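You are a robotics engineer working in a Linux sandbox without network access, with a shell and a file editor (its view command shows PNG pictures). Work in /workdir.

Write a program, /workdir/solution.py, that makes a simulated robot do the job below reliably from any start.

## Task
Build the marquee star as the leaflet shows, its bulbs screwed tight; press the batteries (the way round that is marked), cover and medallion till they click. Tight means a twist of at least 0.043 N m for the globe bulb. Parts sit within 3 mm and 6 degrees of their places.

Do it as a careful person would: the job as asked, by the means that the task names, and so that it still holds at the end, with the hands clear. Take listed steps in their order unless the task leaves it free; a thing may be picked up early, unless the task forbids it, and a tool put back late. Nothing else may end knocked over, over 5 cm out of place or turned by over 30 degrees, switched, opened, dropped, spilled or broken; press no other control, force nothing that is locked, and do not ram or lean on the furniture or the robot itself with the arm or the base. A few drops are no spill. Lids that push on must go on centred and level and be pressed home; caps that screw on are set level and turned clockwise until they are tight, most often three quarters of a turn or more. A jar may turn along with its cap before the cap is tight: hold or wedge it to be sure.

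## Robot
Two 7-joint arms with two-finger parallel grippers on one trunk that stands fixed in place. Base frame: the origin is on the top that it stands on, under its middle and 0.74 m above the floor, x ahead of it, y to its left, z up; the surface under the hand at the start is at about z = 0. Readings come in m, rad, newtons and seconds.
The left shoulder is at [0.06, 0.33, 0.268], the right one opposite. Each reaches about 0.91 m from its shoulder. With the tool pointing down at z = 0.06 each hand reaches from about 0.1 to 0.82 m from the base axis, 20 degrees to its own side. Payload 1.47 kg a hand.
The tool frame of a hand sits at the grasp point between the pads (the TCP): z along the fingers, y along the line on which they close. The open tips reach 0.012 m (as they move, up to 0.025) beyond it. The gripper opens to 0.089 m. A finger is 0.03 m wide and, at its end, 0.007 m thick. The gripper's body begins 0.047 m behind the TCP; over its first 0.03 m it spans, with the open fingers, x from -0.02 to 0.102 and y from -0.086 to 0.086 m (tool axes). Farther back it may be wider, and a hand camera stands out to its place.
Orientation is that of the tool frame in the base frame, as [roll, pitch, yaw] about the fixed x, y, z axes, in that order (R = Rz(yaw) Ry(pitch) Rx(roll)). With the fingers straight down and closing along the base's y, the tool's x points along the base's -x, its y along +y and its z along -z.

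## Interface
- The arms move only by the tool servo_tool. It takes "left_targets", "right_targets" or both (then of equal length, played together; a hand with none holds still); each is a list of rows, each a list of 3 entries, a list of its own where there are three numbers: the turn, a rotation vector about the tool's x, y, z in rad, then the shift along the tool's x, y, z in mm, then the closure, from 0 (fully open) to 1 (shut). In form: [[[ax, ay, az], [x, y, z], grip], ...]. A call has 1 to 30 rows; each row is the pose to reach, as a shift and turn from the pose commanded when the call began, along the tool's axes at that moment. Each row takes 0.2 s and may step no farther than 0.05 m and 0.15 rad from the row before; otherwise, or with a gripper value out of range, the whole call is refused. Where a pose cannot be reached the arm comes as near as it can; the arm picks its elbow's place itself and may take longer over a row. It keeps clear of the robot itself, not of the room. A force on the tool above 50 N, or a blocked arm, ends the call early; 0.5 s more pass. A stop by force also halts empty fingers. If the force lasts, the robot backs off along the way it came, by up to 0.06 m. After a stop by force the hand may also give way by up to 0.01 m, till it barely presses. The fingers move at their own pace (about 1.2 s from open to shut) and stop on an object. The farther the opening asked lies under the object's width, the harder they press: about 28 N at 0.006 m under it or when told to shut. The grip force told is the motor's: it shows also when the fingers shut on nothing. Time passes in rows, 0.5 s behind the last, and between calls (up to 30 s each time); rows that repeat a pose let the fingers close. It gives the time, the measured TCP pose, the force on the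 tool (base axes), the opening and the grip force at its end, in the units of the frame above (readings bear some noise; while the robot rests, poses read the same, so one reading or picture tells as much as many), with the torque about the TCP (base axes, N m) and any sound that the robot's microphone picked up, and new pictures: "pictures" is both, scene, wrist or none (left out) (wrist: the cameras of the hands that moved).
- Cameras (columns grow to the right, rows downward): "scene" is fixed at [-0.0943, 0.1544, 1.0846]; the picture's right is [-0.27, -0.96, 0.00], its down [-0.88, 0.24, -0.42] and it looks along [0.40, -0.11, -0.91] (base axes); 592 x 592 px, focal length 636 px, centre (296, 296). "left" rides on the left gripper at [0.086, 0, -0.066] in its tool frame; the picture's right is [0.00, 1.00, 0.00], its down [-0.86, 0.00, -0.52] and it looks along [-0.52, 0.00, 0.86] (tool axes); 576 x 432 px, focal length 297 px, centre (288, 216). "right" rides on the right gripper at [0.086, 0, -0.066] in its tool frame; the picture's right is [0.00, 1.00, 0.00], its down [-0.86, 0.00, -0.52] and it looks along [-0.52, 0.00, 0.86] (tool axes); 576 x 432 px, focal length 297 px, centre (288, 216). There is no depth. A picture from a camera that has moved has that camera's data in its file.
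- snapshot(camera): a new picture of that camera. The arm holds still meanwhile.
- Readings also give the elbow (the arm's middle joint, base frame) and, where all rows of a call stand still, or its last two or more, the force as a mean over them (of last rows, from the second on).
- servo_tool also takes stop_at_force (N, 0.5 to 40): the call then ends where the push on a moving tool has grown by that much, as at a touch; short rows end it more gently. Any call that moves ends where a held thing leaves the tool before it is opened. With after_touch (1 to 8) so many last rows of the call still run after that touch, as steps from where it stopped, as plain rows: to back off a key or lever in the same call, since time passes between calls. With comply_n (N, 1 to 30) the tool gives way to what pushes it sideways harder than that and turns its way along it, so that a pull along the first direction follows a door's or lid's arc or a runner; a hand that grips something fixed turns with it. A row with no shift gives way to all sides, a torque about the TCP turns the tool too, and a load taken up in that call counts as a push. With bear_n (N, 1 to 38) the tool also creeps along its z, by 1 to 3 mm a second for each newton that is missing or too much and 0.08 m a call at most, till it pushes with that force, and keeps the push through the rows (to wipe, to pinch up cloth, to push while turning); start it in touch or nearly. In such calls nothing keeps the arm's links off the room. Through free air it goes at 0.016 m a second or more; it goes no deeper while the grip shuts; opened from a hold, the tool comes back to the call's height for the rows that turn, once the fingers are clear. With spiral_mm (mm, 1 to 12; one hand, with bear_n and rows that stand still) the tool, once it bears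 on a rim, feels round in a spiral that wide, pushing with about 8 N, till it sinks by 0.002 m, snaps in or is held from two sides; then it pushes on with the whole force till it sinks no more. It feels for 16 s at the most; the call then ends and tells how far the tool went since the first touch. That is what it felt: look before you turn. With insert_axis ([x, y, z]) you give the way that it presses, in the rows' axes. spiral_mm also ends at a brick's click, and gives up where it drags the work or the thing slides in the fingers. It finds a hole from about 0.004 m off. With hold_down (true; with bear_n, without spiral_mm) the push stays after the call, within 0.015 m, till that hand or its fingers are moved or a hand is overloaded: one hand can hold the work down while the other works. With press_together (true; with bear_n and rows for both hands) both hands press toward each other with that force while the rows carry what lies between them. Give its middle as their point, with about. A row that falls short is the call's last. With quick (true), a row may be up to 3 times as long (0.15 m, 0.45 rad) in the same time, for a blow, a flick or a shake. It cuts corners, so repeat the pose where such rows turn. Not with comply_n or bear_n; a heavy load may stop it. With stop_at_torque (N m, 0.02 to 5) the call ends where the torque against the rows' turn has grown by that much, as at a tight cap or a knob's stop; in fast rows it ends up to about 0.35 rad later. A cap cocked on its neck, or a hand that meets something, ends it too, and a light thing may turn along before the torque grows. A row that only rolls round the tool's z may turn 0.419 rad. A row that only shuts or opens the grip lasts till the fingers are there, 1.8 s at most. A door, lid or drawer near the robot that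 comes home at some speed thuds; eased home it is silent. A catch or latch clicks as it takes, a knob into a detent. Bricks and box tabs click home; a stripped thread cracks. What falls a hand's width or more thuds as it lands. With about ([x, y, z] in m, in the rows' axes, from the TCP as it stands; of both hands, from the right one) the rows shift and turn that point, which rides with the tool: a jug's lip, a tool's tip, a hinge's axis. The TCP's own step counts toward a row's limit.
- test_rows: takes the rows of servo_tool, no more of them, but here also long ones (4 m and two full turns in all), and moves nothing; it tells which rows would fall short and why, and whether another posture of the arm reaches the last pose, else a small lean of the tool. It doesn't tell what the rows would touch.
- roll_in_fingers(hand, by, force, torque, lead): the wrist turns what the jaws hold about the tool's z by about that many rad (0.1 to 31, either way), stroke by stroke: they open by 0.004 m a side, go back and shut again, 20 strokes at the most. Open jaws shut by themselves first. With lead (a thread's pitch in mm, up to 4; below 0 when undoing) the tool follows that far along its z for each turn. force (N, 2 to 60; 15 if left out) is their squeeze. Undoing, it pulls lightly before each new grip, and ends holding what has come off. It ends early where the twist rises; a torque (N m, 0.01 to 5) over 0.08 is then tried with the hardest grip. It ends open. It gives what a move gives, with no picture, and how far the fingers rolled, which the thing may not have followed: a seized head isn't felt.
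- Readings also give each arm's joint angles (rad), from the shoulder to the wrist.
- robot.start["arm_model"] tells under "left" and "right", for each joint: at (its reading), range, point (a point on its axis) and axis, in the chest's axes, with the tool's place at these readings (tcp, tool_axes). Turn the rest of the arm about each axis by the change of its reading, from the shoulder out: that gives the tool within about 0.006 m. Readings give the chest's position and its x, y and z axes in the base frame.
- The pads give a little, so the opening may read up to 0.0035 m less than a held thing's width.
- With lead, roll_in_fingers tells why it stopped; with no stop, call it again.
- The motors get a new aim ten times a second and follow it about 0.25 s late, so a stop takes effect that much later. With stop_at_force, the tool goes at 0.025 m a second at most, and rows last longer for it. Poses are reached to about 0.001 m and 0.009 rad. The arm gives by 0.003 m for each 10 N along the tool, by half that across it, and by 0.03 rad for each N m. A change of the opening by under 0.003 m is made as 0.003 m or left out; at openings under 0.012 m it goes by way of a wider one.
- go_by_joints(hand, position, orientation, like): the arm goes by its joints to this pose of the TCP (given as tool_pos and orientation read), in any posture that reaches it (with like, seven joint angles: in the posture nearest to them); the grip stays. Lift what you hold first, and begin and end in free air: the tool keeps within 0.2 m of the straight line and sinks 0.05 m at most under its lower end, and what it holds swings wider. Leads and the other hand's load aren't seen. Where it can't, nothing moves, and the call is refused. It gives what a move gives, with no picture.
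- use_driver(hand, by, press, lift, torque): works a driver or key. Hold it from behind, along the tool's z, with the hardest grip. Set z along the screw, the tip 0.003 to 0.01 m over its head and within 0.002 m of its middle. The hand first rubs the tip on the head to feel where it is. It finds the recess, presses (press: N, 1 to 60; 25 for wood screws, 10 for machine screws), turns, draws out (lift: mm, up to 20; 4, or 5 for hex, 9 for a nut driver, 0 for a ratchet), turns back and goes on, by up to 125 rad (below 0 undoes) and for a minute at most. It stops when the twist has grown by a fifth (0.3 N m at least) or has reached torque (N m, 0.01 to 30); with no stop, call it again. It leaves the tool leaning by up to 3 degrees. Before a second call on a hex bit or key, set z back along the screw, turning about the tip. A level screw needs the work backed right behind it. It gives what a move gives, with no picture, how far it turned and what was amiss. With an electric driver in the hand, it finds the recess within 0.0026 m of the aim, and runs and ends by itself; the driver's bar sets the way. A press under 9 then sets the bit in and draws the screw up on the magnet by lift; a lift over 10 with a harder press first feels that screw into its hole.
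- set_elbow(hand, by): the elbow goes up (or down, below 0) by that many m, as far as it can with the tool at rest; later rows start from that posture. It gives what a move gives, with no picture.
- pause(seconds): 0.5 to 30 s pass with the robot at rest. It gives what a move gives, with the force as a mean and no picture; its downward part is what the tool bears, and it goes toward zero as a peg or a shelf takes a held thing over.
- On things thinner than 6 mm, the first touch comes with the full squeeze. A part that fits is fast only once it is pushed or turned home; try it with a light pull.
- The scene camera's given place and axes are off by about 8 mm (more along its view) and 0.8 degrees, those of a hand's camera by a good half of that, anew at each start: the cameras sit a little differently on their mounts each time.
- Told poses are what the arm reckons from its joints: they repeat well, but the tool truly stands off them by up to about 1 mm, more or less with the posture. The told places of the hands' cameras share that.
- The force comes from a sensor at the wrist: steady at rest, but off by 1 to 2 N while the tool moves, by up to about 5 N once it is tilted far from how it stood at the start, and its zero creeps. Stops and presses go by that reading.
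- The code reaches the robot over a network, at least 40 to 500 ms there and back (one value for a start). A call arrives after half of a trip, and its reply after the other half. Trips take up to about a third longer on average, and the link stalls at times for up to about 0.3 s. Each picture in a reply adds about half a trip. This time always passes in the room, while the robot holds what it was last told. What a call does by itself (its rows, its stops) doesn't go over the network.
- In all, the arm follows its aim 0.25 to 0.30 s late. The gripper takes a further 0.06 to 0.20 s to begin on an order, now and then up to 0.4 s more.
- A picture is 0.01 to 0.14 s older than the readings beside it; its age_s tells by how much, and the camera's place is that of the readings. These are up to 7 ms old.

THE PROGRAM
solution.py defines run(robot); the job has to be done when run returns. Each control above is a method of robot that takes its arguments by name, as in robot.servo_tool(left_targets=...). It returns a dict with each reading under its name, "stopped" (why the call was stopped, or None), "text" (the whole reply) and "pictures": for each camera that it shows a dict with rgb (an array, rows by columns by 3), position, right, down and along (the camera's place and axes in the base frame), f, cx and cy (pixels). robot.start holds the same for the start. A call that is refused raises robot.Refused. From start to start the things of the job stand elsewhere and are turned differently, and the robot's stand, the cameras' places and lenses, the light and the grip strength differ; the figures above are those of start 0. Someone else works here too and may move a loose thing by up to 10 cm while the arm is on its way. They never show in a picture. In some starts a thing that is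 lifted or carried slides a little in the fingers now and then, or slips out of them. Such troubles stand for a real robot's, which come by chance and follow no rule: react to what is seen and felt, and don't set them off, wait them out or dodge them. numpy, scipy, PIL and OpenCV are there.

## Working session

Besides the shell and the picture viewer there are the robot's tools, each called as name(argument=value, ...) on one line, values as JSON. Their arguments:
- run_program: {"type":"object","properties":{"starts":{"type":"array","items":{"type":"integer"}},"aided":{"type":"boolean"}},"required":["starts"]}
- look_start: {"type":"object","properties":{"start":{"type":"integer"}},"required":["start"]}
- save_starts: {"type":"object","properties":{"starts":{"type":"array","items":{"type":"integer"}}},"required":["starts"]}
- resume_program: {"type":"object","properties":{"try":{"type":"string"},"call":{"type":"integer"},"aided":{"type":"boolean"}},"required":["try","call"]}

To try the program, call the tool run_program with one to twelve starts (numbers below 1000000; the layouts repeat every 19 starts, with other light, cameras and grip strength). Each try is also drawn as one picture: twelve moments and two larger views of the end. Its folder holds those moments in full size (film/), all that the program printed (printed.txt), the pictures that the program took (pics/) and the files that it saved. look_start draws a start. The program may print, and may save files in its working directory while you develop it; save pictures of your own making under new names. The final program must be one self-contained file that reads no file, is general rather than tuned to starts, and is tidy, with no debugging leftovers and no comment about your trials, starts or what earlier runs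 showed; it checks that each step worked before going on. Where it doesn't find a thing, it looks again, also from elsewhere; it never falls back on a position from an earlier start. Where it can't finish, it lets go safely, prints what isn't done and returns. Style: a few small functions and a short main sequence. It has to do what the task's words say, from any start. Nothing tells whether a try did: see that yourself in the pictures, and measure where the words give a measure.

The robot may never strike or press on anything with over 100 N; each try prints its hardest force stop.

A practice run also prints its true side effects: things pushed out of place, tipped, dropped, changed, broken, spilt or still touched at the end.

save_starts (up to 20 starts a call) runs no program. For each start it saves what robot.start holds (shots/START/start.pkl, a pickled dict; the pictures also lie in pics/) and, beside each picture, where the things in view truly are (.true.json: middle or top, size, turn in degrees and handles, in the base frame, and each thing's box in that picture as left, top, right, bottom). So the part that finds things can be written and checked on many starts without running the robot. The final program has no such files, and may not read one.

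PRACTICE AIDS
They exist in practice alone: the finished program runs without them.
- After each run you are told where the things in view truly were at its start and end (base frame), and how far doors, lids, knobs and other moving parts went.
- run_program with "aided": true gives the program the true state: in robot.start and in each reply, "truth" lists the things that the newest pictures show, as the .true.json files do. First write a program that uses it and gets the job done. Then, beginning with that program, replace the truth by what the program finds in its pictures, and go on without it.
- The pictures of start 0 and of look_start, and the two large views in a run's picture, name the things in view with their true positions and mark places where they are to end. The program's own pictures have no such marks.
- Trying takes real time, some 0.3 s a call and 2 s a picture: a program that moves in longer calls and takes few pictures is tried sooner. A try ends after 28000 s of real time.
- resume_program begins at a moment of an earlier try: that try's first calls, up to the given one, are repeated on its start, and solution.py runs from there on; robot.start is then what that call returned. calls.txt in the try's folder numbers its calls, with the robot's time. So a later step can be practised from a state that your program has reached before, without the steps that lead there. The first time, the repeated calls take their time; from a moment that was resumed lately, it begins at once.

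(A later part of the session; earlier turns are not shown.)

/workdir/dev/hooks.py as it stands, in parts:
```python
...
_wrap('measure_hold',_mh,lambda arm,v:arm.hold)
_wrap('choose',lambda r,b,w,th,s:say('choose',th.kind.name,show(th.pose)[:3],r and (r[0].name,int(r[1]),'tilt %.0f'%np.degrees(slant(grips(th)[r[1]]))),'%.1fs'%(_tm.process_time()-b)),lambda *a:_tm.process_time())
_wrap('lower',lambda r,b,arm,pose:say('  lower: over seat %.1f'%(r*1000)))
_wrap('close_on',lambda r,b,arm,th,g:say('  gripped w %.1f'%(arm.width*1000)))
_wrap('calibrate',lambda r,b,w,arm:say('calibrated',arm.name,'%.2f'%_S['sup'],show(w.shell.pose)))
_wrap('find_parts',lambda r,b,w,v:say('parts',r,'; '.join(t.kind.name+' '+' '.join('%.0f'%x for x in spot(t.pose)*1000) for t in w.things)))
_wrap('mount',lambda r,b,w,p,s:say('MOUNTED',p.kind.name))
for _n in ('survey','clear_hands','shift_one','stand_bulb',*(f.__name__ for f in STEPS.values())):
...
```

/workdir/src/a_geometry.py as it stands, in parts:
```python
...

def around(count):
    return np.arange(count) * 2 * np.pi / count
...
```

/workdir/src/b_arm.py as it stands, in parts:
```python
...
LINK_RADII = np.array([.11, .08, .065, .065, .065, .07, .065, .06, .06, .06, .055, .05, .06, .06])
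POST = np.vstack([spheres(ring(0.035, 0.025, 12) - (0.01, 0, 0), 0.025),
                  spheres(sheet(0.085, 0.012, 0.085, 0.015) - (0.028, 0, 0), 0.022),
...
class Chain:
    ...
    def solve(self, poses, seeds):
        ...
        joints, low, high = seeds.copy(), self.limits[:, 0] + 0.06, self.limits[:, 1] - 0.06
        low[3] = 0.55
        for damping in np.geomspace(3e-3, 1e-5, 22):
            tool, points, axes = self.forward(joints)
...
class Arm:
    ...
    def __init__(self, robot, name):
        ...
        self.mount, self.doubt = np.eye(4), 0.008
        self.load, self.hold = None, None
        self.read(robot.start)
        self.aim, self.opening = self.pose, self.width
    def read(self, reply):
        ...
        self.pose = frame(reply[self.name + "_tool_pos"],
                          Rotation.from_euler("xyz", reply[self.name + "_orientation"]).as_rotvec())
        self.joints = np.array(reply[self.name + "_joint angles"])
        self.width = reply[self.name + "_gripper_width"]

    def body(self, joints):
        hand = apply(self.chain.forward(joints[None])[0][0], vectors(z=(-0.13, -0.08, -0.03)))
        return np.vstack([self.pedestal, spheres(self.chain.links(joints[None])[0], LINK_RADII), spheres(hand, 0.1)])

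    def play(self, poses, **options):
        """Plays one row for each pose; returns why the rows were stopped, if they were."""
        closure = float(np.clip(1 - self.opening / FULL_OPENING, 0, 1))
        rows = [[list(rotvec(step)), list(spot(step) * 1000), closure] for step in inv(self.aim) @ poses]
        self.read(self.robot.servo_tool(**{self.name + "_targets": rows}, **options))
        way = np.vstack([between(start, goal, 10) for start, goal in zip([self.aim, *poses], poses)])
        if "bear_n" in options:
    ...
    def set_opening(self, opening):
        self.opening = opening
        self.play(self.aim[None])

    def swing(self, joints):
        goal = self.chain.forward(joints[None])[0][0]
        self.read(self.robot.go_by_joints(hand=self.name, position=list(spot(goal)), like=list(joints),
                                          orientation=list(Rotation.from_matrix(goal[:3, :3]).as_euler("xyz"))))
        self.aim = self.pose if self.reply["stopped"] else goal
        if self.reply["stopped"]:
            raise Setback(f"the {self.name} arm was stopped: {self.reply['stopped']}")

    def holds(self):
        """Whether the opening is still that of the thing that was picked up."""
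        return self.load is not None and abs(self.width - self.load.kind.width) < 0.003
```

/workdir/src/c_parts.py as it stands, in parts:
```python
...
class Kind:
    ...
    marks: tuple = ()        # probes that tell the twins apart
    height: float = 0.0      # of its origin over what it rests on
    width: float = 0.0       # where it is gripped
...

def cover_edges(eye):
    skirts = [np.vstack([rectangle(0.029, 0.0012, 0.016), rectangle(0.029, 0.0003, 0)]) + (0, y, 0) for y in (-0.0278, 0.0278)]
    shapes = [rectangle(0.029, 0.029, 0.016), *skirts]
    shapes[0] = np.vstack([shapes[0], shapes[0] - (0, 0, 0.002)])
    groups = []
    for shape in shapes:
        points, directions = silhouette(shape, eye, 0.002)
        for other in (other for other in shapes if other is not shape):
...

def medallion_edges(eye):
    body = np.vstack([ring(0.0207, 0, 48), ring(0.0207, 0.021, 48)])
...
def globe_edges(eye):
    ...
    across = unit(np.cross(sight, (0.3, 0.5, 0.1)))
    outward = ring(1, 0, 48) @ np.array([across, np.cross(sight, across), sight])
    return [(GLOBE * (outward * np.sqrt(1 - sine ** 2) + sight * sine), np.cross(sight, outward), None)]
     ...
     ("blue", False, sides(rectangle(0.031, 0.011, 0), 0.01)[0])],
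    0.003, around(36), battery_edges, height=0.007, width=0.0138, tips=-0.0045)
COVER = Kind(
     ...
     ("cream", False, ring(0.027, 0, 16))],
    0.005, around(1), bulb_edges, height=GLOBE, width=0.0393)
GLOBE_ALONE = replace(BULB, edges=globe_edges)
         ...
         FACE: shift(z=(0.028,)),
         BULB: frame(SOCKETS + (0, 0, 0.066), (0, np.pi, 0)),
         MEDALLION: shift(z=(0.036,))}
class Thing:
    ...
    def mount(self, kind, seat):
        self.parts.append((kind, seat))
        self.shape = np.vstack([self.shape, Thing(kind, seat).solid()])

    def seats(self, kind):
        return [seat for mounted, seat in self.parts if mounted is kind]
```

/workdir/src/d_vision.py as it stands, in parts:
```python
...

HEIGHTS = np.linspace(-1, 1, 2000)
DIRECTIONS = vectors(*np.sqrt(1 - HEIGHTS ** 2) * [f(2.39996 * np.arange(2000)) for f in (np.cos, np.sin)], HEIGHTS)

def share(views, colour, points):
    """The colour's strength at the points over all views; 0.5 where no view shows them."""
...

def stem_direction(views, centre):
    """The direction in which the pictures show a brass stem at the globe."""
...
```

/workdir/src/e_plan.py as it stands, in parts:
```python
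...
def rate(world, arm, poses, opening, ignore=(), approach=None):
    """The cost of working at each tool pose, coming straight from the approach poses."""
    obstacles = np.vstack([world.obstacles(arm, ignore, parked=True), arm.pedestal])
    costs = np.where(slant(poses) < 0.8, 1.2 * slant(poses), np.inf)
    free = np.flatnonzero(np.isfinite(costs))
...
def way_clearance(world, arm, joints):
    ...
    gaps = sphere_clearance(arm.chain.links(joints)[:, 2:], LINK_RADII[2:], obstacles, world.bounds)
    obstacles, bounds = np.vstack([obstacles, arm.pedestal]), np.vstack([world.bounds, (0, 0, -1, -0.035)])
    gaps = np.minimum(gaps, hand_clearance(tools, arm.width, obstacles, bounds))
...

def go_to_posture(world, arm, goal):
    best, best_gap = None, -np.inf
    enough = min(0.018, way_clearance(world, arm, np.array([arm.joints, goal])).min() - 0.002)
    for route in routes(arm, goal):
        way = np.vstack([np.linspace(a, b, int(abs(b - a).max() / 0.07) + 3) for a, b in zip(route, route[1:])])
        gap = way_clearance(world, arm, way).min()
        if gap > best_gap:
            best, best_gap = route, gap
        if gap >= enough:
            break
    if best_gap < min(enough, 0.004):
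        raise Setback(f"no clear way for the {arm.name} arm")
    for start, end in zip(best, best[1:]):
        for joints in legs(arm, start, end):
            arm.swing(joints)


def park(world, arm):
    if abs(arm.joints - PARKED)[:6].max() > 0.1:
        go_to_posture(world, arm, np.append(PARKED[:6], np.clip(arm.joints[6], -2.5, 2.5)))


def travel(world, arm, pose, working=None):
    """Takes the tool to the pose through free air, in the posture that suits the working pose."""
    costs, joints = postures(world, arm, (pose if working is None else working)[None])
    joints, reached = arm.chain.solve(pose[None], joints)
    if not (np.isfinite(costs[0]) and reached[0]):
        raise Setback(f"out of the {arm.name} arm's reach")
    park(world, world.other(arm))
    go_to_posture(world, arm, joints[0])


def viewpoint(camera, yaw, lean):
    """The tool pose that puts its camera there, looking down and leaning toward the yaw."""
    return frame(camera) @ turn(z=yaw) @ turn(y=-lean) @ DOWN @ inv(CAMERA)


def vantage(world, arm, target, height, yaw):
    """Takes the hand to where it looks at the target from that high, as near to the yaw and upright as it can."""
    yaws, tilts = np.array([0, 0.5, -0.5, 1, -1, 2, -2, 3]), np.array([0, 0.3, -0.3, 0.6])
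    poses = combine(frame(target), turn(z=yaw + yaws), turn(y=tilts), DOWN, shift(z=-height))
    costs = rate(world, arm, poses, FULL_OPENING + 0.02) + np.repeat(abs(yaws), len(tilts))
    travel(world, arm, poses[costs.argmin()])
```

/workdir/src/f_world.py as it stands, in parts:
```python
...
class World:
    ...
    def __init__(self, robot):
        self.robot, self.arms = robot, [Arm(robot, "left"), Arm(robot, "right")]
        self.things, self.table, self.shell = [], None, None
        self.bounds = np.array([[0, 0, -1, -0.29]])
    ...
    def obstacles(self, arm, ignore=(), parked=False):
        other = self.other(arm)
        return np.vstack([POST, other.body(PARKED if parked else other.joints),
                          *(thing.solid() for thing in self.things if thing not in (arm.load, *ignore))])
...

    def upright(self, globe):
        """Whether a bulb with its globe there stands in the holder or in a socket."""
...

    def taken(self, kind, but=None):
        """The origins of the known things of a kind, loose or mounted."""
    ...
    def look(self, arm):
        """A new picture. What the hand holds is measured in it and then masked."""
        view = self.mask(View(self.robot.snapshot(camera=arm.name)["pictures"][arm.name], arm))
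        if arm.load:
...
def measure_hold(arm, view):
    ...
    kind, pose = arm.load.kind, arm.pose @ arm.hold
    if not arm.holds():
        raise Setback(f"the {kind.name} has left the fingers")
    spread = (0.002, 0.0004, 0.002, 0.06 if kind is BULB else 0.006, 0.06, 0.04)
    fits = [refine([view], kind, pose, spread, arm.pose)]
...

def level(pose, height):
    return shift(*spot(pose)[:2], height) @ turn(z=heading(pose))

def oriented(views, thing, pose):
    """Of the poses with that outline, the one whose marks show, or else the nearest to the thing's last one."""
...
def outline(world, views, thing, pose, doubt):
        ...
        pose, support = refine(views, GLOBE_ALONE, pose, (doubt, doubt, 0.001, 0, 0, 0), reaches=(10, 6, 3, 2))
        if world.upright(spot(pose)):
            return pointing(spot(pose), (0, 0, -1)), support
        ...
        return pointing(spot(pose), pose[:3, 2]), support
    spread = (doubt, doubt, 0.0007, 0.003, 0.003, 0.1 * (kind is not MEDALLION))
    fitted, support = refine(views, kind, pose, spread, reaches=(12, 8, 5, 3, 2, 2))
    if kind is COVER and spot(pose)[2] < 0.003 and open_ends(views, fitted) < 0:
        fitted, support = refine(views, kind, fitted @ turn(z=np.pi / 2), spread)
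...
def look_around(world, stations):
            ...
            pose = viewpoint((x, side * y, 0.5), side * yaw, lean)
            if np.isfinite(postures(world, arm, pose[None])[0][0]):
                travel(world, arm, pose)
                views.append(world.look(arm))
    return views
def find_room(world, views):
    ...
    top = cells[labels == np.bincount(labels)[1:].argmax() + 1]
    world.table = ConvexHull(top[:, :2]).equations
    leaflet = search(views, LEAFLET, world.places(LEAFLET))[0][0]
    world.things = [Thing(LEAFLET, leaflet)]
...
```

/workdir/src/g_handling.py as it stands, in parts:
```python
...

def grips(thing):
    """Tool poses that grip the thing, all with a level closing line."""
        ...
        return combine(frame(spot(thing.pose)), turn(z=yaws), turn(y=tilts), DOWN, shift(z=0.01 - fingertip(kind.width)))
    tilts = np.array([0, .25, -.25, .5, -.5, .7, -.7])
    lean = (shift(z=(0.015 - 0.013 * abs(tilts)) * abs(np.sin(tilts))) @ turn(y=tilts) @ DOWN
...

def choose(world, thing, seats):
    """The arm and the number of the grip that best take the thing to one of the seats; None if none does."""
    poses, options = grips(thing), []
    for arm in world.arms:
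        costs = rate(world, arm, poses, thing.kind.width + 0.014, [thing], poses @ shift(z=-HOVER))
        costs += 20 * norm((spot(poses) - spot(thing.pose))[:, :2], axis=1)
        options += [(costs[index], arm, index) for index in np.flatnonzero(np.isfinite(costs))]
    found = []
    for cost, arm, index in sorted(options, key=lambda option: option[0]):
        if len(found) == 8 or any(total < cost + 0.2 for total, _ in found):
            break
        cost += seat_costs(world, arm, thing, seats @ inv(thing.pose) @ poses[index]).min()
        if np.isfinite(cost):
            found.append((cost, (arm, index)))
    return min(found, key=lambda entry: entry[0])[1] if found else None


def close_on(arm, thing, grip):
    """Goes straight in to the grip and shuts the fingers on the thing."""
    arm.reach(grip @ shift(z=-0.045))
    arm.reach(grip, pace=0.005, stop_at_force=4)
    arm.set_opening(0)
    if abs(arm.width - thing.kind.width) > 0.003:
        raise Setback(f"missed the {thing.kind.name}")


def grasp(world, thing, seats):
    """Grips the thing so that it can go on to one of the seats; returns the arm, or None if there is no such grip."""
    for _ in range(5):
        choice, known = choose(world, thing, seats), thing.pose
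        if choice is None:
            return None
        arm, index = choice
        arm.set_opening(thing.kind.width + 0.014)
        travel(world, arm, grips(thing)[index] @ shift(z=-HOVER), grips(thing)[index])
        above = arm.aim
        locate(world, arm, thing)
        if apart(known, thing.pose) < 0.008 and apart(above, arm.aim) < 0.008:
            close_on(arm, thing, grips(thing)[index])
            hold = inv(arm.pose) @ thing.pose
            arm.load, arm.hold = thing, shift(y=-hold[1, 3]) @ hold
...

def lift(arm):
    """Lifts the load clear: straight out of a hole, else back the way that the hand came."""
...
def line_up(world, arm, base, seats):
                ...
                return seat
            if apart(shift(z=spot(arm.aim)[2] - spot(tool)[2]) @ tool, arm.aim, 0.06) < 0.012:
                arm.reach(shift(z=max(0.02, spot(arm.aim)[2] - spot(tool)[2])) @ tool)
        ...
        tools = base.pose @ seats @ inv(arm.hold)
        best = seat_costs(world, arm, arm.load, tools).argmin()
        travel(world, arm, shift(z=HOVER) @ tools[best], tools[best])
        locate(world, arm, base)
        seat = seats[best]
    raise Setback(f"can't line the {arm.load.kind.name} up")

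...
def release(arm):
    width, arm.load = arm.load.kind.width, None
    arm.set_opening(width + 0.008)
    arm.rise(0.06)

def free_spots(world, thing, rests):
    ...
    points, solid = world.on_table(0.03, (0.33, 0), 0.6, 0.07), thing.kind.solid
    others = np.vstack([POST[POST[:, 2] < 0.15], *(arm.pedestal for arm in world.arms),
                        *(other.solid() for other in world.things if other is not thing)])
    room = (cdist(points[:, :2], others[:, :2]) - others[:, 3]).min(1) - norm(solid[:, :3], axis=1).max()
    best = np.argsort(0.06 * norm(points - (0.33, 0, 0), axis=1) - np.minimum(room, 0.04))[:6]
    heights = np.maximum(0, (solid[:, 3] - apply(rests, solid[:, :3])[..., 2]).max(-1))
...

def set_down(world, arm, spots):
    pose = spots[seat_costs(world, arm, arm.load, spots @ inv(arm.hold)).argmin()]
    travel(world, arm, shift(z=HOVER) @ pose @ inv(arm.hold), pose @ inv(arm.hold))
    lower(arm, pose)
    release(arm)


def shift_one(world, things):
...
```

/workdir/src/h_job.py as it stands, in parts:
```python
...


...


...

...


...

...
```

```bash
cd /workdir && grep "see face" runs/011_start2/dev.txt | cut -c1-120; python - <<'E'
exec(open('/workdir/dev/rec.py').read())
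L=read_log('/workdir/runs/011_start2/log.pkl')
print({str(r.get('heard')) for _,_,r in L if isinstance(r,dict)}, {k for _,_,r in L if isinstance(r,dict) for k in r if not k.startswith(('left_','right_'))})
E
python - <<'E'
exec(open('/workdir/tmp/sub.py').read())
# ---- geometry
sub('src/a_geometry.py','''def around(count):''','''def aimed(pose, direction):
    """The pose, turned the shortest way until its z has that direction."""
    local = direction @ pose[:3, :3]
    return pose @ frame(rotvec=unit(np.cross((0, 0, 1), local)) * np.arccos(np.clip(local[2], -1, 1)))


def level(pose, height):
    return shift(*spot(pose)[:2], height) @ turn(z=heading(pose))


def around(count):''')
between_('src/f_world.py','def level(','def oriented','')
# ---- arm
sub('src/b_arm.py','        low[3] = 0.55\n','        low[3], high[3] = 0.55, 2.98\n')
sub('src/b_arm.py','''        self.load, self.hold = None, None
''','''        self.load, self.gripped, self.hold = None, None, None
        self.barred, self.clicked = [], False
''')
sub('src/b_arm.py','''        self.width = reply[self.name + "_gripper_width"]
''','''        self.width = reply[self.name + "_gripper_width"]
        self.twist = reply[self.name + "_wrist_torque"][2]
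        self.clicked |= "snap" in str(reply.get("heard"))
''')
sub('src/b_arm.py','''    def play(self, poses, **options):
        """Plays one row for each pose; returns why the rows were stopped, if they were."""
        closure = float(np.clip(1 - self.opening / FULL_OPENING, 0, 1))
        rows = [[list(rotvec(step)), list(spot(step) * 1000), closure] for step in inv(self.aim) @ poses]
        self.read(self.robot.servo_tool(**{self.name + "_targets": rows}, **options))
''','''    def rows(self, poses):
        closure = float(np.clip(1 - self.opening / FULL_OPENING, 0, 1))
        return {self.name + "_targets": [[list(rotvec(step)), list(spot(step) * 1000), closure]
                                         for step in inv(self.aim) @ poses]}

    def can_reach(self, goal):
        return "fall short" not in self.robot.test_rows(**self.rows(between(self.aim, goal, 6)))["text"]

    def shuns(self, poses):
        """Whether the poses are like one that the arm could not get to."""
        return np.any([apart(barred, poses, 0.1) < 0.03 for barred in self.barred], 0)

    def play(self, poses, **options):
        """Plays one row for each pose; returns why the rows were stopped, if they were."""
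        self.read(self.robot.servo_tool(**self.rows(poses), **options))
''')
sub('src/b_arm.py','''        self.opening = opening
        self.play(self.aim[None])
''','''        if opening != self.opening:
            self.opening = opening
            self.play(self.aim[None])
''')
between_('src/b_arm.py','    def swing(','    def holds','''    def swing(self, joints):
        """Goes to the posture by the joints; returns whether the robot found a way."""
        goal = self.chain.forward(joints[None])[0][0]
        try:
            self.read(self.robot.go_by_joints(hand=self.name, position=list(spot(goal)), like=list(joints),
                                              orientation=list(Rotation.from_matrix(goal[:3, :3]).as_euler("xyz"))))
        except self.robot.Refused:
            return False
        self.aim = self.pose if self.reply["stopped"] else goal
        if self.reply["stopped"]:
            raise Setback(f"the {self.name} arm was stopped: {self.reply['stopped']}")
        return True

''')
sub('src/b_arm.py','''        return self.load is not None and abs(self.width - self.load.kind.width) < 0.003
''','''        return self.load is not None and abs(self.width - self.load.kind.width) < 0.003

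    def check_load(self):
        if not self.holds():
            raise Setback(f"the {self.load.kind.name} has left the fingers")
''')
# ---- parts
between_('src/c_parts.py','def cover_edges','def medallion_edges','''def cover_edges(eye):
    foot, along = sides(rectangle(0.029, 0.029, 0), 0.002)
    shown = (abs(foot[:, 1]) > 0.0285) & (eye[1] * np.sign(foot[:, 1]) > 0.06)
    return [(*sides(rectangle(0.029, 0.029, 0.016), 0.002), None), (foot[shown], along[shown], None)]


''')
sub('src/c_parts.py','ring(1, 0, 48) @','ring(1, 0, 96) @')
sub('src/c_parts.py','''    height: float = 0.0 ''','''    badge: tuple = ()        # a colour and its points, by which the mounted part marks the shell
    height: float = 0.0 ''')
sub('src/c_parts.py','battery_edges, height=0.007,','battery_edges, badge=("red", grid((0.012, 0.021), (-0.0045, 0.0045), -0.002)),\n    height=0.007,')
sub('src/c_parts.py','bulb_edges, height=GLOBE,','bulb_edges, badge=("cream", ring(0.008, 0, 6)), height=GLOBE,')
sub('src/c_parts.py','''Thing(kind, seat).solid()])
''','''Thing(kind, seat).solid()])
        self.marks = [(kind.badge[0], True, apply(seat, kind.badge[1])) for seat in self.seats(kind) if kind.badge]
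''')
sub('src/c_parts.py','BULB: frame(SOCKETS + (0, 0, 0.066),','BULB: frame(SOCKETS + (0, 0, 0.0655),')
# ---- vision
between_('src/d_vision.py','HEIGHTS = ','def share','''HEIGHTS = np.linspace(-1, 1, 10000)
DIRECTIONS = vectors(*np.sqrt(1 - HEIGHTS ** 2) * [f(2.39996 * np.arange(10000)) for f in (np.cos, np.sin)], HEIGHTS)


''')
between_('src/d_vision.py','def stem_direction',None,'''def find_stem(views, pose, directions, bias):
    """The bulb's pose with its stem along the direction in which the pictures best show a brass outline."""
    depths = np.r_[np.tile(np.linspace(0.026, 0.034, 6), 2), [0.035] * 7][:, None]
    angles = np.r_[[-1] * 6, [1] * 6, np.linspace(-0.75, 0.75, 7)][:, None] * np.pi / 2
    axis, total, weights = directions[:, None] * depths, 0.0, 0.01
    for view in views:
        eye = spot(view.camera) - spot(pose)
        sight = unit(eye - axis)
        side = unit(np.cross(directions[:, None], sight))
        outward = np.cos(angles) * np.cross(sight, side) + np.sin(angles) * side
        gap = max(0.0012, 1.5 * norm(eye) / view.focal)
        inner, weight = view.probe("gold", spot(pose) + axis + (0.0054 - gap) * outward)
        outer, _ = view.probe("gold", spot(pose) + axis + (0.0054 + gap) * outward)
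        shown = beside_globe(axis + 0.0054 * outward, eye)
        total = total + ((inner * (1 - 0.7 * outer) - 0.25) * weight * shown).mean(1)
        weights += weight.max()
    pose = aimed(pose, directions[np.argmax(total / weights + bias)])
    return refine(views, BULB, pose, (0.0005, 0.0005, 0.0005, 0.04, 0.04, 0), pose, (3, 2, 2))[0]


''')
# ---- plan
sub('src/e_plan.py','''    obstacles = np.vstack([world.obstacles(arm, ignore, parked=True), arm.pedestal])
    costs = np.where(slant(poses) < 0.8, 1.2 * slant(poses), np.inf)''','''    obstacles = np.vstack([world.obstacles(arm, ignore, parked=True), arm.pedestal + SELF_MARGIN])
    costs = np.where((slant(poses) > 0.8) | arm.shuns(poses), np.inf, 1.2 * slant(poses))''')
sub('src/e_plan.py','np.vstack([obstacles, arm.pedestal]),','np.vstack([obstacles, arm.pedestal + SELF_MARGIN]),')
sub('src/b_arm.py','POST = np','SELF_MARGIN = np.array([0, 0, 0, 0.02])\nPOST = np')
sub('src/h_job.py','arm.pedestal]), world.bounds)','arm.pedestal + SELF_MARGIN]), world.bounds)')
between_('src/e_plan.py','def go_to_posture','def viewpoint','''def go_to_posture(world, arm, goal):
    """Takes the first way that is clear enough, else the clearest; returns whether the arm got there."""
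    best, best_gap = None, -np.inf
    enough = min(0.018, way_clearance(world, arm, np.array([arm.joints, goal])).min() - 0.002)
    for route in routes(arm, goal):
        way = np.vstack([np.linspace(a, b, int(abs(b - a).max() / 0.07) + 3) for a, b in zip(route, route[1:])])
        gap = way_clearance(world, arm, way).min()
        if gap > best_gap:
            best, best_gap = route, gap
        if gap >= enough:
            break
    return best_gap >= min(enough, 0.004) and all(
        arm.swing(joints) for start, end in zip(best, best[1:]) for joints in legs(arm, start, end))


def park(world, arm):
    goal = np.append(PARKED[:6], np.clip(arm.joints[6], -2.5, 2.5))
    if abs(arm.joints - goal)[:6].max() > 0.1 and not go_to_posture(world, arm, goal):
        raise Setback(f"can't get the {arm.name} arm out of the way")


def travel(world, arm, pose, working):
    """Takes the tool to the pose, in a posture that gets straight on to the working pose; returns whether it could."""
    costs, joints = postures(world, arm, working[None])
    joints, reached = arm.chain.solve(pose[None], joints)
    if np.isfinite(costs[0]) and reached[0] and not arm.shuns(working):
        park(world, world.other(arm))
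        if go_to_posture(world, arm, joints[0]) and arm.can_reach(working):
            return True
        arm.barred.append(working)
    return False


def travel_to_best(world, arm, poses, costs, height=0.0):
    """Takes the tool that high over the cheapest pose that it can get to; returns that pose's number."""
    for index in np.argsort(costs)[:np.isfinite(costs).sum()][:20]:
        if travel(world, arm, shift(z=height) @ poses[index], poses[index]):
            return index
    raise Setback(f"the {arm.name} arm can't get there")


''')
sub('src/e_plan.py','''    travel(world, arm, poses[costs.argmin()])''','''    travel_to_best(world, arm, poses, costs)''')
# ---- world
sub('src/f_world.py','''        return np.vstack([POST, other.body(PARKED if parked else other.joints),''','''        return np.vstack([POST + SELF_MARGIN, other.body(PARKED if parked else other.joints) + SELF_MARGIN,''')
between_('src/f_world.py','    def upright(','    def taken','''    def stance(self, globe):
        """The direction of the stem if a bulb with its globe there stands in the holder or in a socket."""
        seats = np.vstack([self.shell.pose @ SEATS[BULB], *(holder.pose @ STANDS for holder in self.all(HOLDER))])
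        offsets = spot(seats) - globe
        for offset in offsets[(norm(offsets[:, :2], axis=1) < 0.011) & (abs(offsets[:, 2]) < 0.0055)]:
            return unit(np.append(offset[:2] * ramp(norm(offset[:2]), 0.0015, 0.003), -0.028))
        return None

''')
between_('src/f_world.py','        view = self.mask(View(','def oriented','''        view = View(self.robot.snapshot(camera=arm.name)["pictures"][arm.name], arm)
        if arm.load:
            measure_hold(arm, view)
            view.hide_spheres(arm.load.solid() + (0, 0, 0, 0.005))
        return self.mask(view)


def measure_hold(arm, view):
    """Finds how the load sits between the fingers now; it may have slid or swung since it was gripped."""
    arm.check_load()
    kind, pose = arm.load.kind, arm.pose @ arm.gripped
    shape, spread = GLOBE_ALONE if kind is BULB else kind, (0.002, 0.0004, 0.002, 0.006, 0.06, 0.04)
    fits = [refine([view], shape, pose, spread, arm.pose)]
    if fits[0][1] < 0.7:
        slides = grid((-0.005, 0, 0.005), 0 if kind is BULB else (-0.15, 0, 0.15), (0, 0.005, 0.01))
        fits += [refine([view], shape, nudged(pose, arm.pose, np.array([x, 0, z, 0, swing, 0])), spread, arm.pose)
                 for x, swing, z in slides]
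    pose, support = max(fits, key=lambda fit: fit[1])
    if support < 0.4:
        raise Setback(f"can't make out the {kind.name} in the fingers")
    if kind is BULB:
        near = DIRECTIONS[DIRECTIONS @ pose[:3, 2] > 0.6]
        pose = find_stem([view], pose, near, 0.6 * near @ pose[:3, 2])
    arm.load.pose, arm.hold = pose, inv(arm.pose) @ pose


''')
between_('src/f_world.py','''        if world.upright(spot(pose)):''','''    spread = (doubt''','''        stem = world.stance(spot(pose))
        if stem is None:
            lying = DIRECTIONS[abs(DIRECTIONS[:, 2]) < 0.72]
            pose = find_stem(views, pose, lying, -0.1 * np.minimum(abs(lying[:, 2] + 0.39), 0.5))
            stem = pose[:3, 2]
        return pointing(spot(pose), stem), support
''')
sub('src/f_world.py','open_ends(views, fitted) < 0:','open_ends(views, fitted) < -0.015:')
sub('src/f_world.py','''            if np.isfinite(postures(world, arm, pose[None])[0][0]):
                travel(world, arm, pose)
''','''            if travel(world, arm, pose, pose):
''')
sub('src/f_world.py','''    world.table = ConvexHull(top[:, :2]).equations
''','''    world.table, world.covered = ConvexHull(top[:, :2]).equations, cells[~green.ravel()]
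''')
sub('src/f_world.py','self.things, self.table, self.shell = [], None, None','self.things, self.table, self.covered, self.shell = [], None, None, None')
# ---- handling
between_('src/g_handling.py','def grips','    tilts = np.array([0, .25','''def standing(thing):
    return slant(thing.pose) < 0.45


def grips(thing):
    """Tool poses that grip the thing."""
    kind, stem = thing.kind, thing.pose[:3, 2]
    if kind is BULB:
        depth = shift(z=0.01 - fingertip(kind.width))
        if standing(thing):
            return combine(aimed(frame(spot(thing.pose)) @ DOWN, stem), turn(z=around(12)), depth)
        yaws = np.array([0, .26, -.26, .52, -.52, .9, -.9, 1.2, -1.2, 1.95, -1.95, 2.4, -2.4, np.pi])
        return combine(frame(spot(thing.pose)), turn(z=np.arctan2(-stem[1], -stem[0]) + yaws),
                       turn(y=(-0.25, 0, 0.25, 0.52, 0.62, 0.72)), DOWN, depth)
''')
between_('src/g_handling.py','def choose','def lift','''def choose(world, thing, seats):
    """The arm and the grip that best take the thing to one of the seats; None if none does."""
    poses, options = grips(thing), []
    above = poses @ shift(z=-HOVER)
    for arm in world.arms:
        costs = rate(world, arm, poses, thing.kind.width + 0.014, [thing], above)
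        costs += 20 * norm((spot(poses) - spot(thing.pose))[:, :2], axis=1) + 0.5 * ~arm.is_at(above)
        options += [(costs[index], arm, poses[index]) for index in np.flatnonzero(np.isfinite(costs))]
    found = []
    for cost, arm, grip in sorted(options, key=lambda option: option[0]):
        if len(found) == 8 or any(total < cost + 0.2 for total, _ in found):
            break
        cost += seat_costs(world, arm, thing, seats @ inv(thing.pose) @ grip).min()
        if np.isfinite(cost):
            found.append((cost, (arm, grip)))
    return min(found, key=lambda entry: entry[0])[1] if found else None


def close_on(world, arm, thing, grip):
    """Goes straight in to the grip and shuts the fingers if the thing is still there; else comes back out."""
    arm.reach(grip @ shift(z=-0.045))
    free = not arm.move(grip, pace=0.005, stop_at_force=4)
    if free and recognise(world, thing, world.look(arm)) and apart(arm.pose, grips(thing)).min() < 0.005:
        arm.set_opening(0)
        if abs(arm.width - thing.kind.width) < 0.003:
            hold = inv(arm.pose) @ thing.pose
            arm.load, arm.clicked = thing, False
            arm.gripped = arm.hold = shift(y=-hold[1, 3]) @ hold
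            return True
        arm.set_opening(thing.kind.width + 0.014)
    arm.reach(grip @ shift(z=-HOVER))
    return False


def grasp(world, thing, seats):
    """Grips the thing so that it can go on to one of the seats; returns the arm, or None if there is no such grip."""
    seen = False
    for _ in range(10):
        choice = choose(world, thing, seats)
        if choice is None:
            return None
        arm, grip = choice
        arm.set_opening(thing.kind.width + 0.014)
        if seen and arm.is_at(grip @ shift(z=-HOVER)):
            if close_on(world, arm, thing, grip):
                return arm
        elif not travel(world, arm, grip @ shift(z=-HOVER), grip):
            continue
        locate(world, arm, thing)
        seen = True
    raise Setback(f"can't get a grip on the {thing.kind.name}")


''')
sub('src/b_arm.py','''    def shuns(''','''    def is_at(self, poses):
        return apart(self.aim, poses, 0.06) < 0.012

    def shuns(''')
sub('src/g_handling.py','''            if apart(shift(z=spot(arm.aim)[2] - spot(tool)[2]) @ tool, arm.aim, 0.06) < 0.012:''','''            if arm.is_at(shift(z=spot(arm.aim)[2] - spot(tool)[2]) @ tool):''')
sub('src/g_handling.py','''        best = seat_costs(world, arm, arm.load, tools).argmin()
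        travel(world, arm, shift(z=HOVER) @ tools[best], tools[best])
        locate(world, arm, base)
        seat = seats[best]
''','''        seat = seats[travel_to_best(world, arm, tools, seat_costs(world, arm, arm.load, tools), HOVER)]
        locate(world, arm, base)
''')
sub('src/g_handling.py','''    if not arm.holds():
        raise Setback(f"the {arm.load.kind.name} has left the fingers")
''','''    arm.check_load()
''')
sub('src/g_handling.py','''    others = np.vstack([POST[POST[:, 2] < 0.15], *(arm.pedestal for arm in world.arms),
                        *(other.solid() for other in world.things if other is not thing)])
    room = (cdist(points[:, :2], others[:, :2]) - others[:, 3]).min(1) - norm(solid[:, :3], axis=1).max()
''','''    others = np.vstack([world.covered, *(other.solid()[:, :3] for other in world.things if other is not thing)])
    room = KDTree(others[:, :2]).query(points[:, :2])[0] - norm(solid[:, :3], axis=1).max()
''')
between_('src/g_handling.py','def set_down','def shift_one','''def set_down(world, arm, spots):
    tools = spots @ inv(arm.hold)
    lower(arm, spots[travel_to_best(world, arm, tools, seat_costs(world, arm, arm.load, tools), HOVER)])
    release(arm)


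''')
sub('src/g_handling.py','''    width, arm.load = arm.load.kind.width, None
    arm.set_opening(width + 0.008)
''','''    thing, arm.load = arm.load, None
    if thing.kind is not BULB:
        thing.pose = level(thing.pose, spot(thing.pose)[2])
    arm.set_opening(thing.kind.width + 0.008)
''')
# ---- job
between_('src/h_job.py','''    for force in (10''','def fit_battery','''    for force in (10, 18, 28):
        if not arm.clicked:
            arm.play(np.tile(arm.aim, (10, 1, 1)), bear_n=force)
    if arm.clicked:
        mount(world, part, seat)
    arm.rise(HOVER)
    if not arm.clicked:
        raise Setback(f"the {part.kind.name} did not click")


''')
sub('src/h_job.py','''    world.shell.mount(part.kind, seat)
''','''    world.shell.mount(part.kind, seat)
    for arm in world.arms:
        arm.barred.clear()
''')
sub('src/h_job.py','set_in(world, arm, holder, stands, 0.004)','set_in(world, arm, holder, stands, 0.003)')
between_('src/h_job.py','def turn_back','def clear_hands','''def turn_back(world, arm, socket):
    """Takes a new, upright grip on the bulb, as far round as there is room."""
    upright = shift(*spot(socket)[:2], spot(arm.pose)[2]) @ turn(z=heading(arm.pose @ DOWN)) @ DOWN
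    arm.set_opening(BULB.width + 0.012)
    arm.aim = arm.pose
    arm.reach(upright)
    arm.play(arm.aim @ turn(z=-free_roll(world, arm, -1) * np.arange(1, 9) / 8))
    arm.set_opening(0)
    if abs(arm.width - BULB.width) > 0.003:
        raise Setback("the bulb is not in its socket")


def screw_tight(world, arm, socket, brisk):
    """Turns the bulb clockwise, briskly by that angle and then slowly, until it has sunk in and the twist is high."""
    slack = arm.twist
    for _ in range(45):
        if free_roll(world, arm, 1) < 0.7:
            turn_back(world, arm, socket)
        angles = np.arange(0.14, min(free_roll(world, arm, 1), brisk), 0.14) if brisk > 0.5 else np.arange(1, 28) * 0.025
        start = arm.pose
        arm.play(socket @ turn(z=angles) @ inv(socket) @ arm.aim, bear_n=3, stop_at_torque=0.08)
        brisk -= heading(inv(start) @ arm.pose)
        if abs(arm.twist - slack) > 0.07 and spot(arm.pose @ arm.hold)[2] < spot(socket)[2]:
            return
    raise Setback("the bulb does not get tight")


def fit_bulb(world):
    shell, seats = world.shell, open_seats(world.shell, BULB, 12)
    begun = [bulb for bulb in world.all(BULB) if norm(spot(shell.pose @ seats) - spot(bulb.pose), axis=1).min() < 0.007]
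    arm = grasp(world, begun[0], begun[0].pose[None]) if begun else None
    if not begun:
        if not any(map(standing, world.all(BULB))):
            stand_bulb(world)
        arm = fetch(world, list(filter(standing, world.all(BULB))), shell.pose @ seats)
        set_in(world, arm, shell, shift(z=0.0035) @ seats, 0.003)
    elif arm is None:
        raise Setback("no hand can take the bulb in the socket")
    bulb, arm.load = arm.load, None
    seat = seats[norm(spot(shell.pose @ seats) - spot(bulb.pose), axis=1).argmin()]
    screw_tight(world, arm, frame(spot(shell.pose @ seat)) @ DOWN, 0 if begun else 16)
    mount(world, bulb, shift(z=-0.0035) @ seat)
    arm.set_opening(BULB.width + 0.012)
    arm.rise(HOVER)


''')
between_('src/h_job.py','def run(',None,'''def run(robot):
    world, stations, failures = World(robot), SURVEY, []
    for arm in world.arms:
        arm.move(shift(z=max(0, 0.36 - spot(arm.pose)[2])) @ arm.pose)
    while still_to_do(world) and failures.count(len(still_to_do(world))) < ATTEMPTS:
        try:
            clear_hands(world)
            survey(world, stations)
            for kind in still_to_do(world):
                STEPS[kind](world)
        except (Setback, robot.Refused) as trouble:
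            print("Setback:", trouble)
            stations = SURVEY + SECOND_LOOK
            failures.append(len(still_to_do(world)))
    clear_hands(world)
    print("Not done:", ", ".join(kind.name for kind in still_to_do(world)) or "nothing")
''')
sub('dev/hooks.py',"r and (r[0].name,int(r[1]),'tilt %.0f'%np.degrees(slant(grips(th)[r[1]])))","r and (r[0].name,'tilt %.0f'%np.degrees(slant(r[1])))")
sub('dev/hooks.py',"lambda r,b,arm,th,g:say('  gripped w %.1f'%(arm.width*1000))","lambda r,b,w,arm,th,g:say('  gripped' if r else '  NO GRIP','w %.1f'%(arm.width*1000))")
sub('dev/hooks.py',"            else:\n                h=kw","            elif name=='test_rows':\n                if 'short' in r['text']: say('SHORT',r['text'][:160])\n            else:\n                h=kw")
sub('dev/hooks.py',"_wrap('mount'","_wrap('travel',lambda r,b,w,a,p,k:r or say('NO TRAVEL',a.name,show(k),len(a.barred)))\n_wrap('mount'")
E
grep -n "upright" src/*.py
```

```text
125  226   see face True sup 1.00 [229.4 562.6   0.    0.    0.   -2.3] moved 2.3 err 0/-1/-0
166  321   see face True sup 1.00 [244.3 656.8   0.    0.    0.   -0.1] moved 3.2 err 0/-1/-0
{'None', 'snap'} {'heard', "left joints allow a turn about the tool's z of", 'stopped in row 13 (left hand)', 'stopped in row 13 (right hand)', 'stopped in row 17 (right hand)', 'stopped in row 14 (left hand)', 'stopped in row 12 (right hand)', 'stopped', 'stopped in row 12 (left hand)', 'chest position', 'taken', 'stopped in row 22 (left hand)', "right joints allow a turn about the tool's z of", 'pictures', 'stopped in row 15 (right hand)', 'time', 'text', 'truth', 'stopped in row 14 (right hand)', 'chest axes', 'stopped in row 11 (right hand)', 'arm_model'}
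src/e_plan.py:149:    """Takes the hand to where it looks at the target from that high, as near to the yaw and upright as it can."""
src/h_job.py:78:    """Takes a new, upright grip on the bulb, as far round as there is room."""
src/h_job.py:79:    upright = shift(*spot(socket)[:2], spot(arm.pose)[2]) @ turn(z=heading(arm.pose @ DOWN)) @ DOWN
src/h_job.py:82:    arm.reach(upright)
```

```bash
cd /workdir && export OMP_NUM_THREADS=1 OPENBLAS_NUM_THREADS=1; cat > tmp/t14.py <<'E'
exec(open('/workdir/dev/lib.py').read()); exec(open('/workdir/dev/replay.py').read())
import re
travel=lambda *a,**k:True; vantage=lambda *a,**k:None
_fe=fit_edges; last=[]
def fit_edges(*a,**k):
    r=_fe(*a,**k); last.append(r[1]); return r
ims=[]
for run in sys.argv[1:]:
    L=[l for l in read_log(run+'/log.pkl') if not isinstance(l[2],str)]; r=Replay(run); w=World(r); r.world=w
    views=[w.look(a) for a in w.arms for _ in range(4)]
    find_room(w,views); find_shell(w,views)
    for a in reversed(w.arms): calibrate(w,a)
    find_parts(w,views)
    idx=[i for i,l in enumerate(L) if l[0]=='snapshot']; out=[]
    for line in open(run+'/dev.txt'):
        m=re.match(r' *(\d+) +\d+ +(hold bulb|see bulb|see cover)',line)
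        if not m: continue
        n=int(m[1]); r.k=idx.index(n); arm=w.arms[L[n][1]['camera']=='right']; truth=L[n][2]['truth']; last.clear(); t=time.time()
        if m[2]=='hold bulb':
            T=frame(rotvec=Rotation.from_euler('xyz',r.shots[r.k][0][arm.name+'_orientation']).as_rotvec())
            arm.load=Thing(BULB,np.eye(4)); arm.gripped=shift(z=fingertip(BULB.width)-.01)@turn(y=0.62 if slant(T)>.4 else 0)
            try: v=w.look(arm)
            except Setback as e: out.append('%d FAIL'%n); arm.load=None; continue
            th=arm.load; arm.load=None; v.open[:]=1
        else:
            x=[float(a) for a in re.search(r'\[(.*)\]',line)[1].split()]; k=BULB if 'bulb' in m[2] else COVER
            th=Thing(k,frame(np.array(x[:3])/1000+(.002,-.001,0),(0,0,np.radians(x[5])))); v=w.look(arm); recognise(w,th,v)
        out.append('%d%s %.2f %s'%(n,m[2][0]+m[2][-1],last[0],fmt(err(truth,th.kind,th.pose))))
        if m[2][0]=='h': im=overlay(v,[(th.kind,th.pose)],2)[330:700,440:720]; cv2.putText(im,run[-1]+':%d'%n,(2,14),0,.5,(0,255,255)); ims.append(im)
    print(run,' | '.join(out),'%.1fs'%(time.time()-t))
sheet_out(ims[::2],8,0.7)
E
python tmp/t14.py runs/011_start{0,2,4,6}
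```

```text
runs/011_start0 100sr 0.97 1/0/0 | 143sb 0.90 2/9/160/66 | 150sb 0.92 1/-1/-158/2 | 158hb 0.56 1/0/0/4 | 161hb 0.50 1/1/0/36 | 164hb 0.47 1/0/0/3 | 174sb 0.95 1/-0/0/2 | 178sb 0.98 1/-0/0/3 | 186hb 0.90 3/-1/0/16 | 189hb 0.97 1/-1/0/-1 | 241sb 0.97 1/-1/-158/3 | 283sb 0.95 0/-1/159/3 | 290sb 0.93 2/10/160/68 | 298hb 0.46 1/0/0/2 | 302hb 0.40 0/0/0/10 | 308hb 0.67 0/1/0/-4 | 311hb 0.47 1/0/-11/-5 | 317hb 0.75 1/0/-12/-3 | 320hb 0.55 1/0/-12/-9 | 326hb 0.77 1/0/-12/-3 | 329hb 0.75 1/0/-13/-3 | 335hb 0.74 1/0/-12/-2 | 338hb 0.70 0/0/-6/-9 0.3s
runs/011_start2 98sr 0.95 1/0/-0 | 185sb 0.91 2/10/-158/69 | 192hb 0.71 2/-0/0/2 | 195hb 0.73 1/-0/0/4 | 202sb 0.94 1/-1/0/7 | 205sb 0.95 2/-1/0/7 | 212hb 0.81 1/-1/0/2 | 215hb 0.90 0/-0/0/4 | 266sb 0.96 2/-2/-158/0 | 275hb 0.76 0/-1/0/-0 | 278hb 1.00 6/1/0/34 | 285sb 1.00 1/-1/0/3 | 292hb 0.87 2/0/0/16 | 295hb 0.76 1/-1/0/-2 | 332sb 0.91 1/-2/-158/1 | 340hb 0.71 2/-0/26/-4 | 343hb 0.78 2/-1/0/-7 | 346hb 0.83 2/-0/0/-3 | 349hb 0.80 1/-0/0/-2 | 359sb 1.00 2/-0/-95/7 | 363sb 1.00 2/-0/-87/6 | 371hb 1.00 2/-1/-15/-1 | 374hb 0.92 0/-1/0/-0 | 377hb 0.92 1/-1/0/-2 0.3s
runs/011_start4 103sr 0.78 1/-0/89 | 107sr 0.69 1/0/89 | 197sr 0.87 1/0/1 | 247sb 0.93 1/-1/-157/2 | 250sb 0.93 1/-0/158/2 0.2s
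runs/011_start6 101sr 0.94 0/0/0 | 103sr 0.58 188/10/-57 | 106sr 0.91 1/0/0 | 154sb 0.94 3/9/157/69 | 164hb 0.89 1/-0/0/2 | 167hb 0.77 1/-1/0/3 | 170hb 0.80 2/-0/0/6 | 173hb 0.79 2/-1/0/8 | 176hb 0.85 1/-1/0/1 | 179hb 0.84 1/-1/0/-0 | 185hb 0.78 1/-0/0/2 | 188hb 0.75 1/-1/0/-3 | 191hb 0.73 2/-0/0/-7 | 194hb 0.70 1/-0/-13/-3 | 197hb 0.80 2/-1/-12/-8 | 206hb 0.74 1/-1/-14/-1 | 209hb 0.82 3/-1/-22/-12 | 263sb 0.93 1/-0/-54/4 | 273hb 0.69 1/-1/0/3 | 276hb 0.88 3/0/0/19 | 279hb 0.70 3/-0/0/19 | 282hb 0.83 4/-0/0/19 | 285hb 0.76 6/1/0/26 | 288hb 0.77 5/-0/0/16 | 299sb 1.00 13/9/41/81 | 303sb 1.00 13/10/38/84 | 311hb 0.81 3/-0/-152/8 | 314hb 0.86 0/-0/-152/-0 | 320hb 0.73 1/-1/-149/4 | 323hb 0.88 1/-1/-152/-0 0.3s
```

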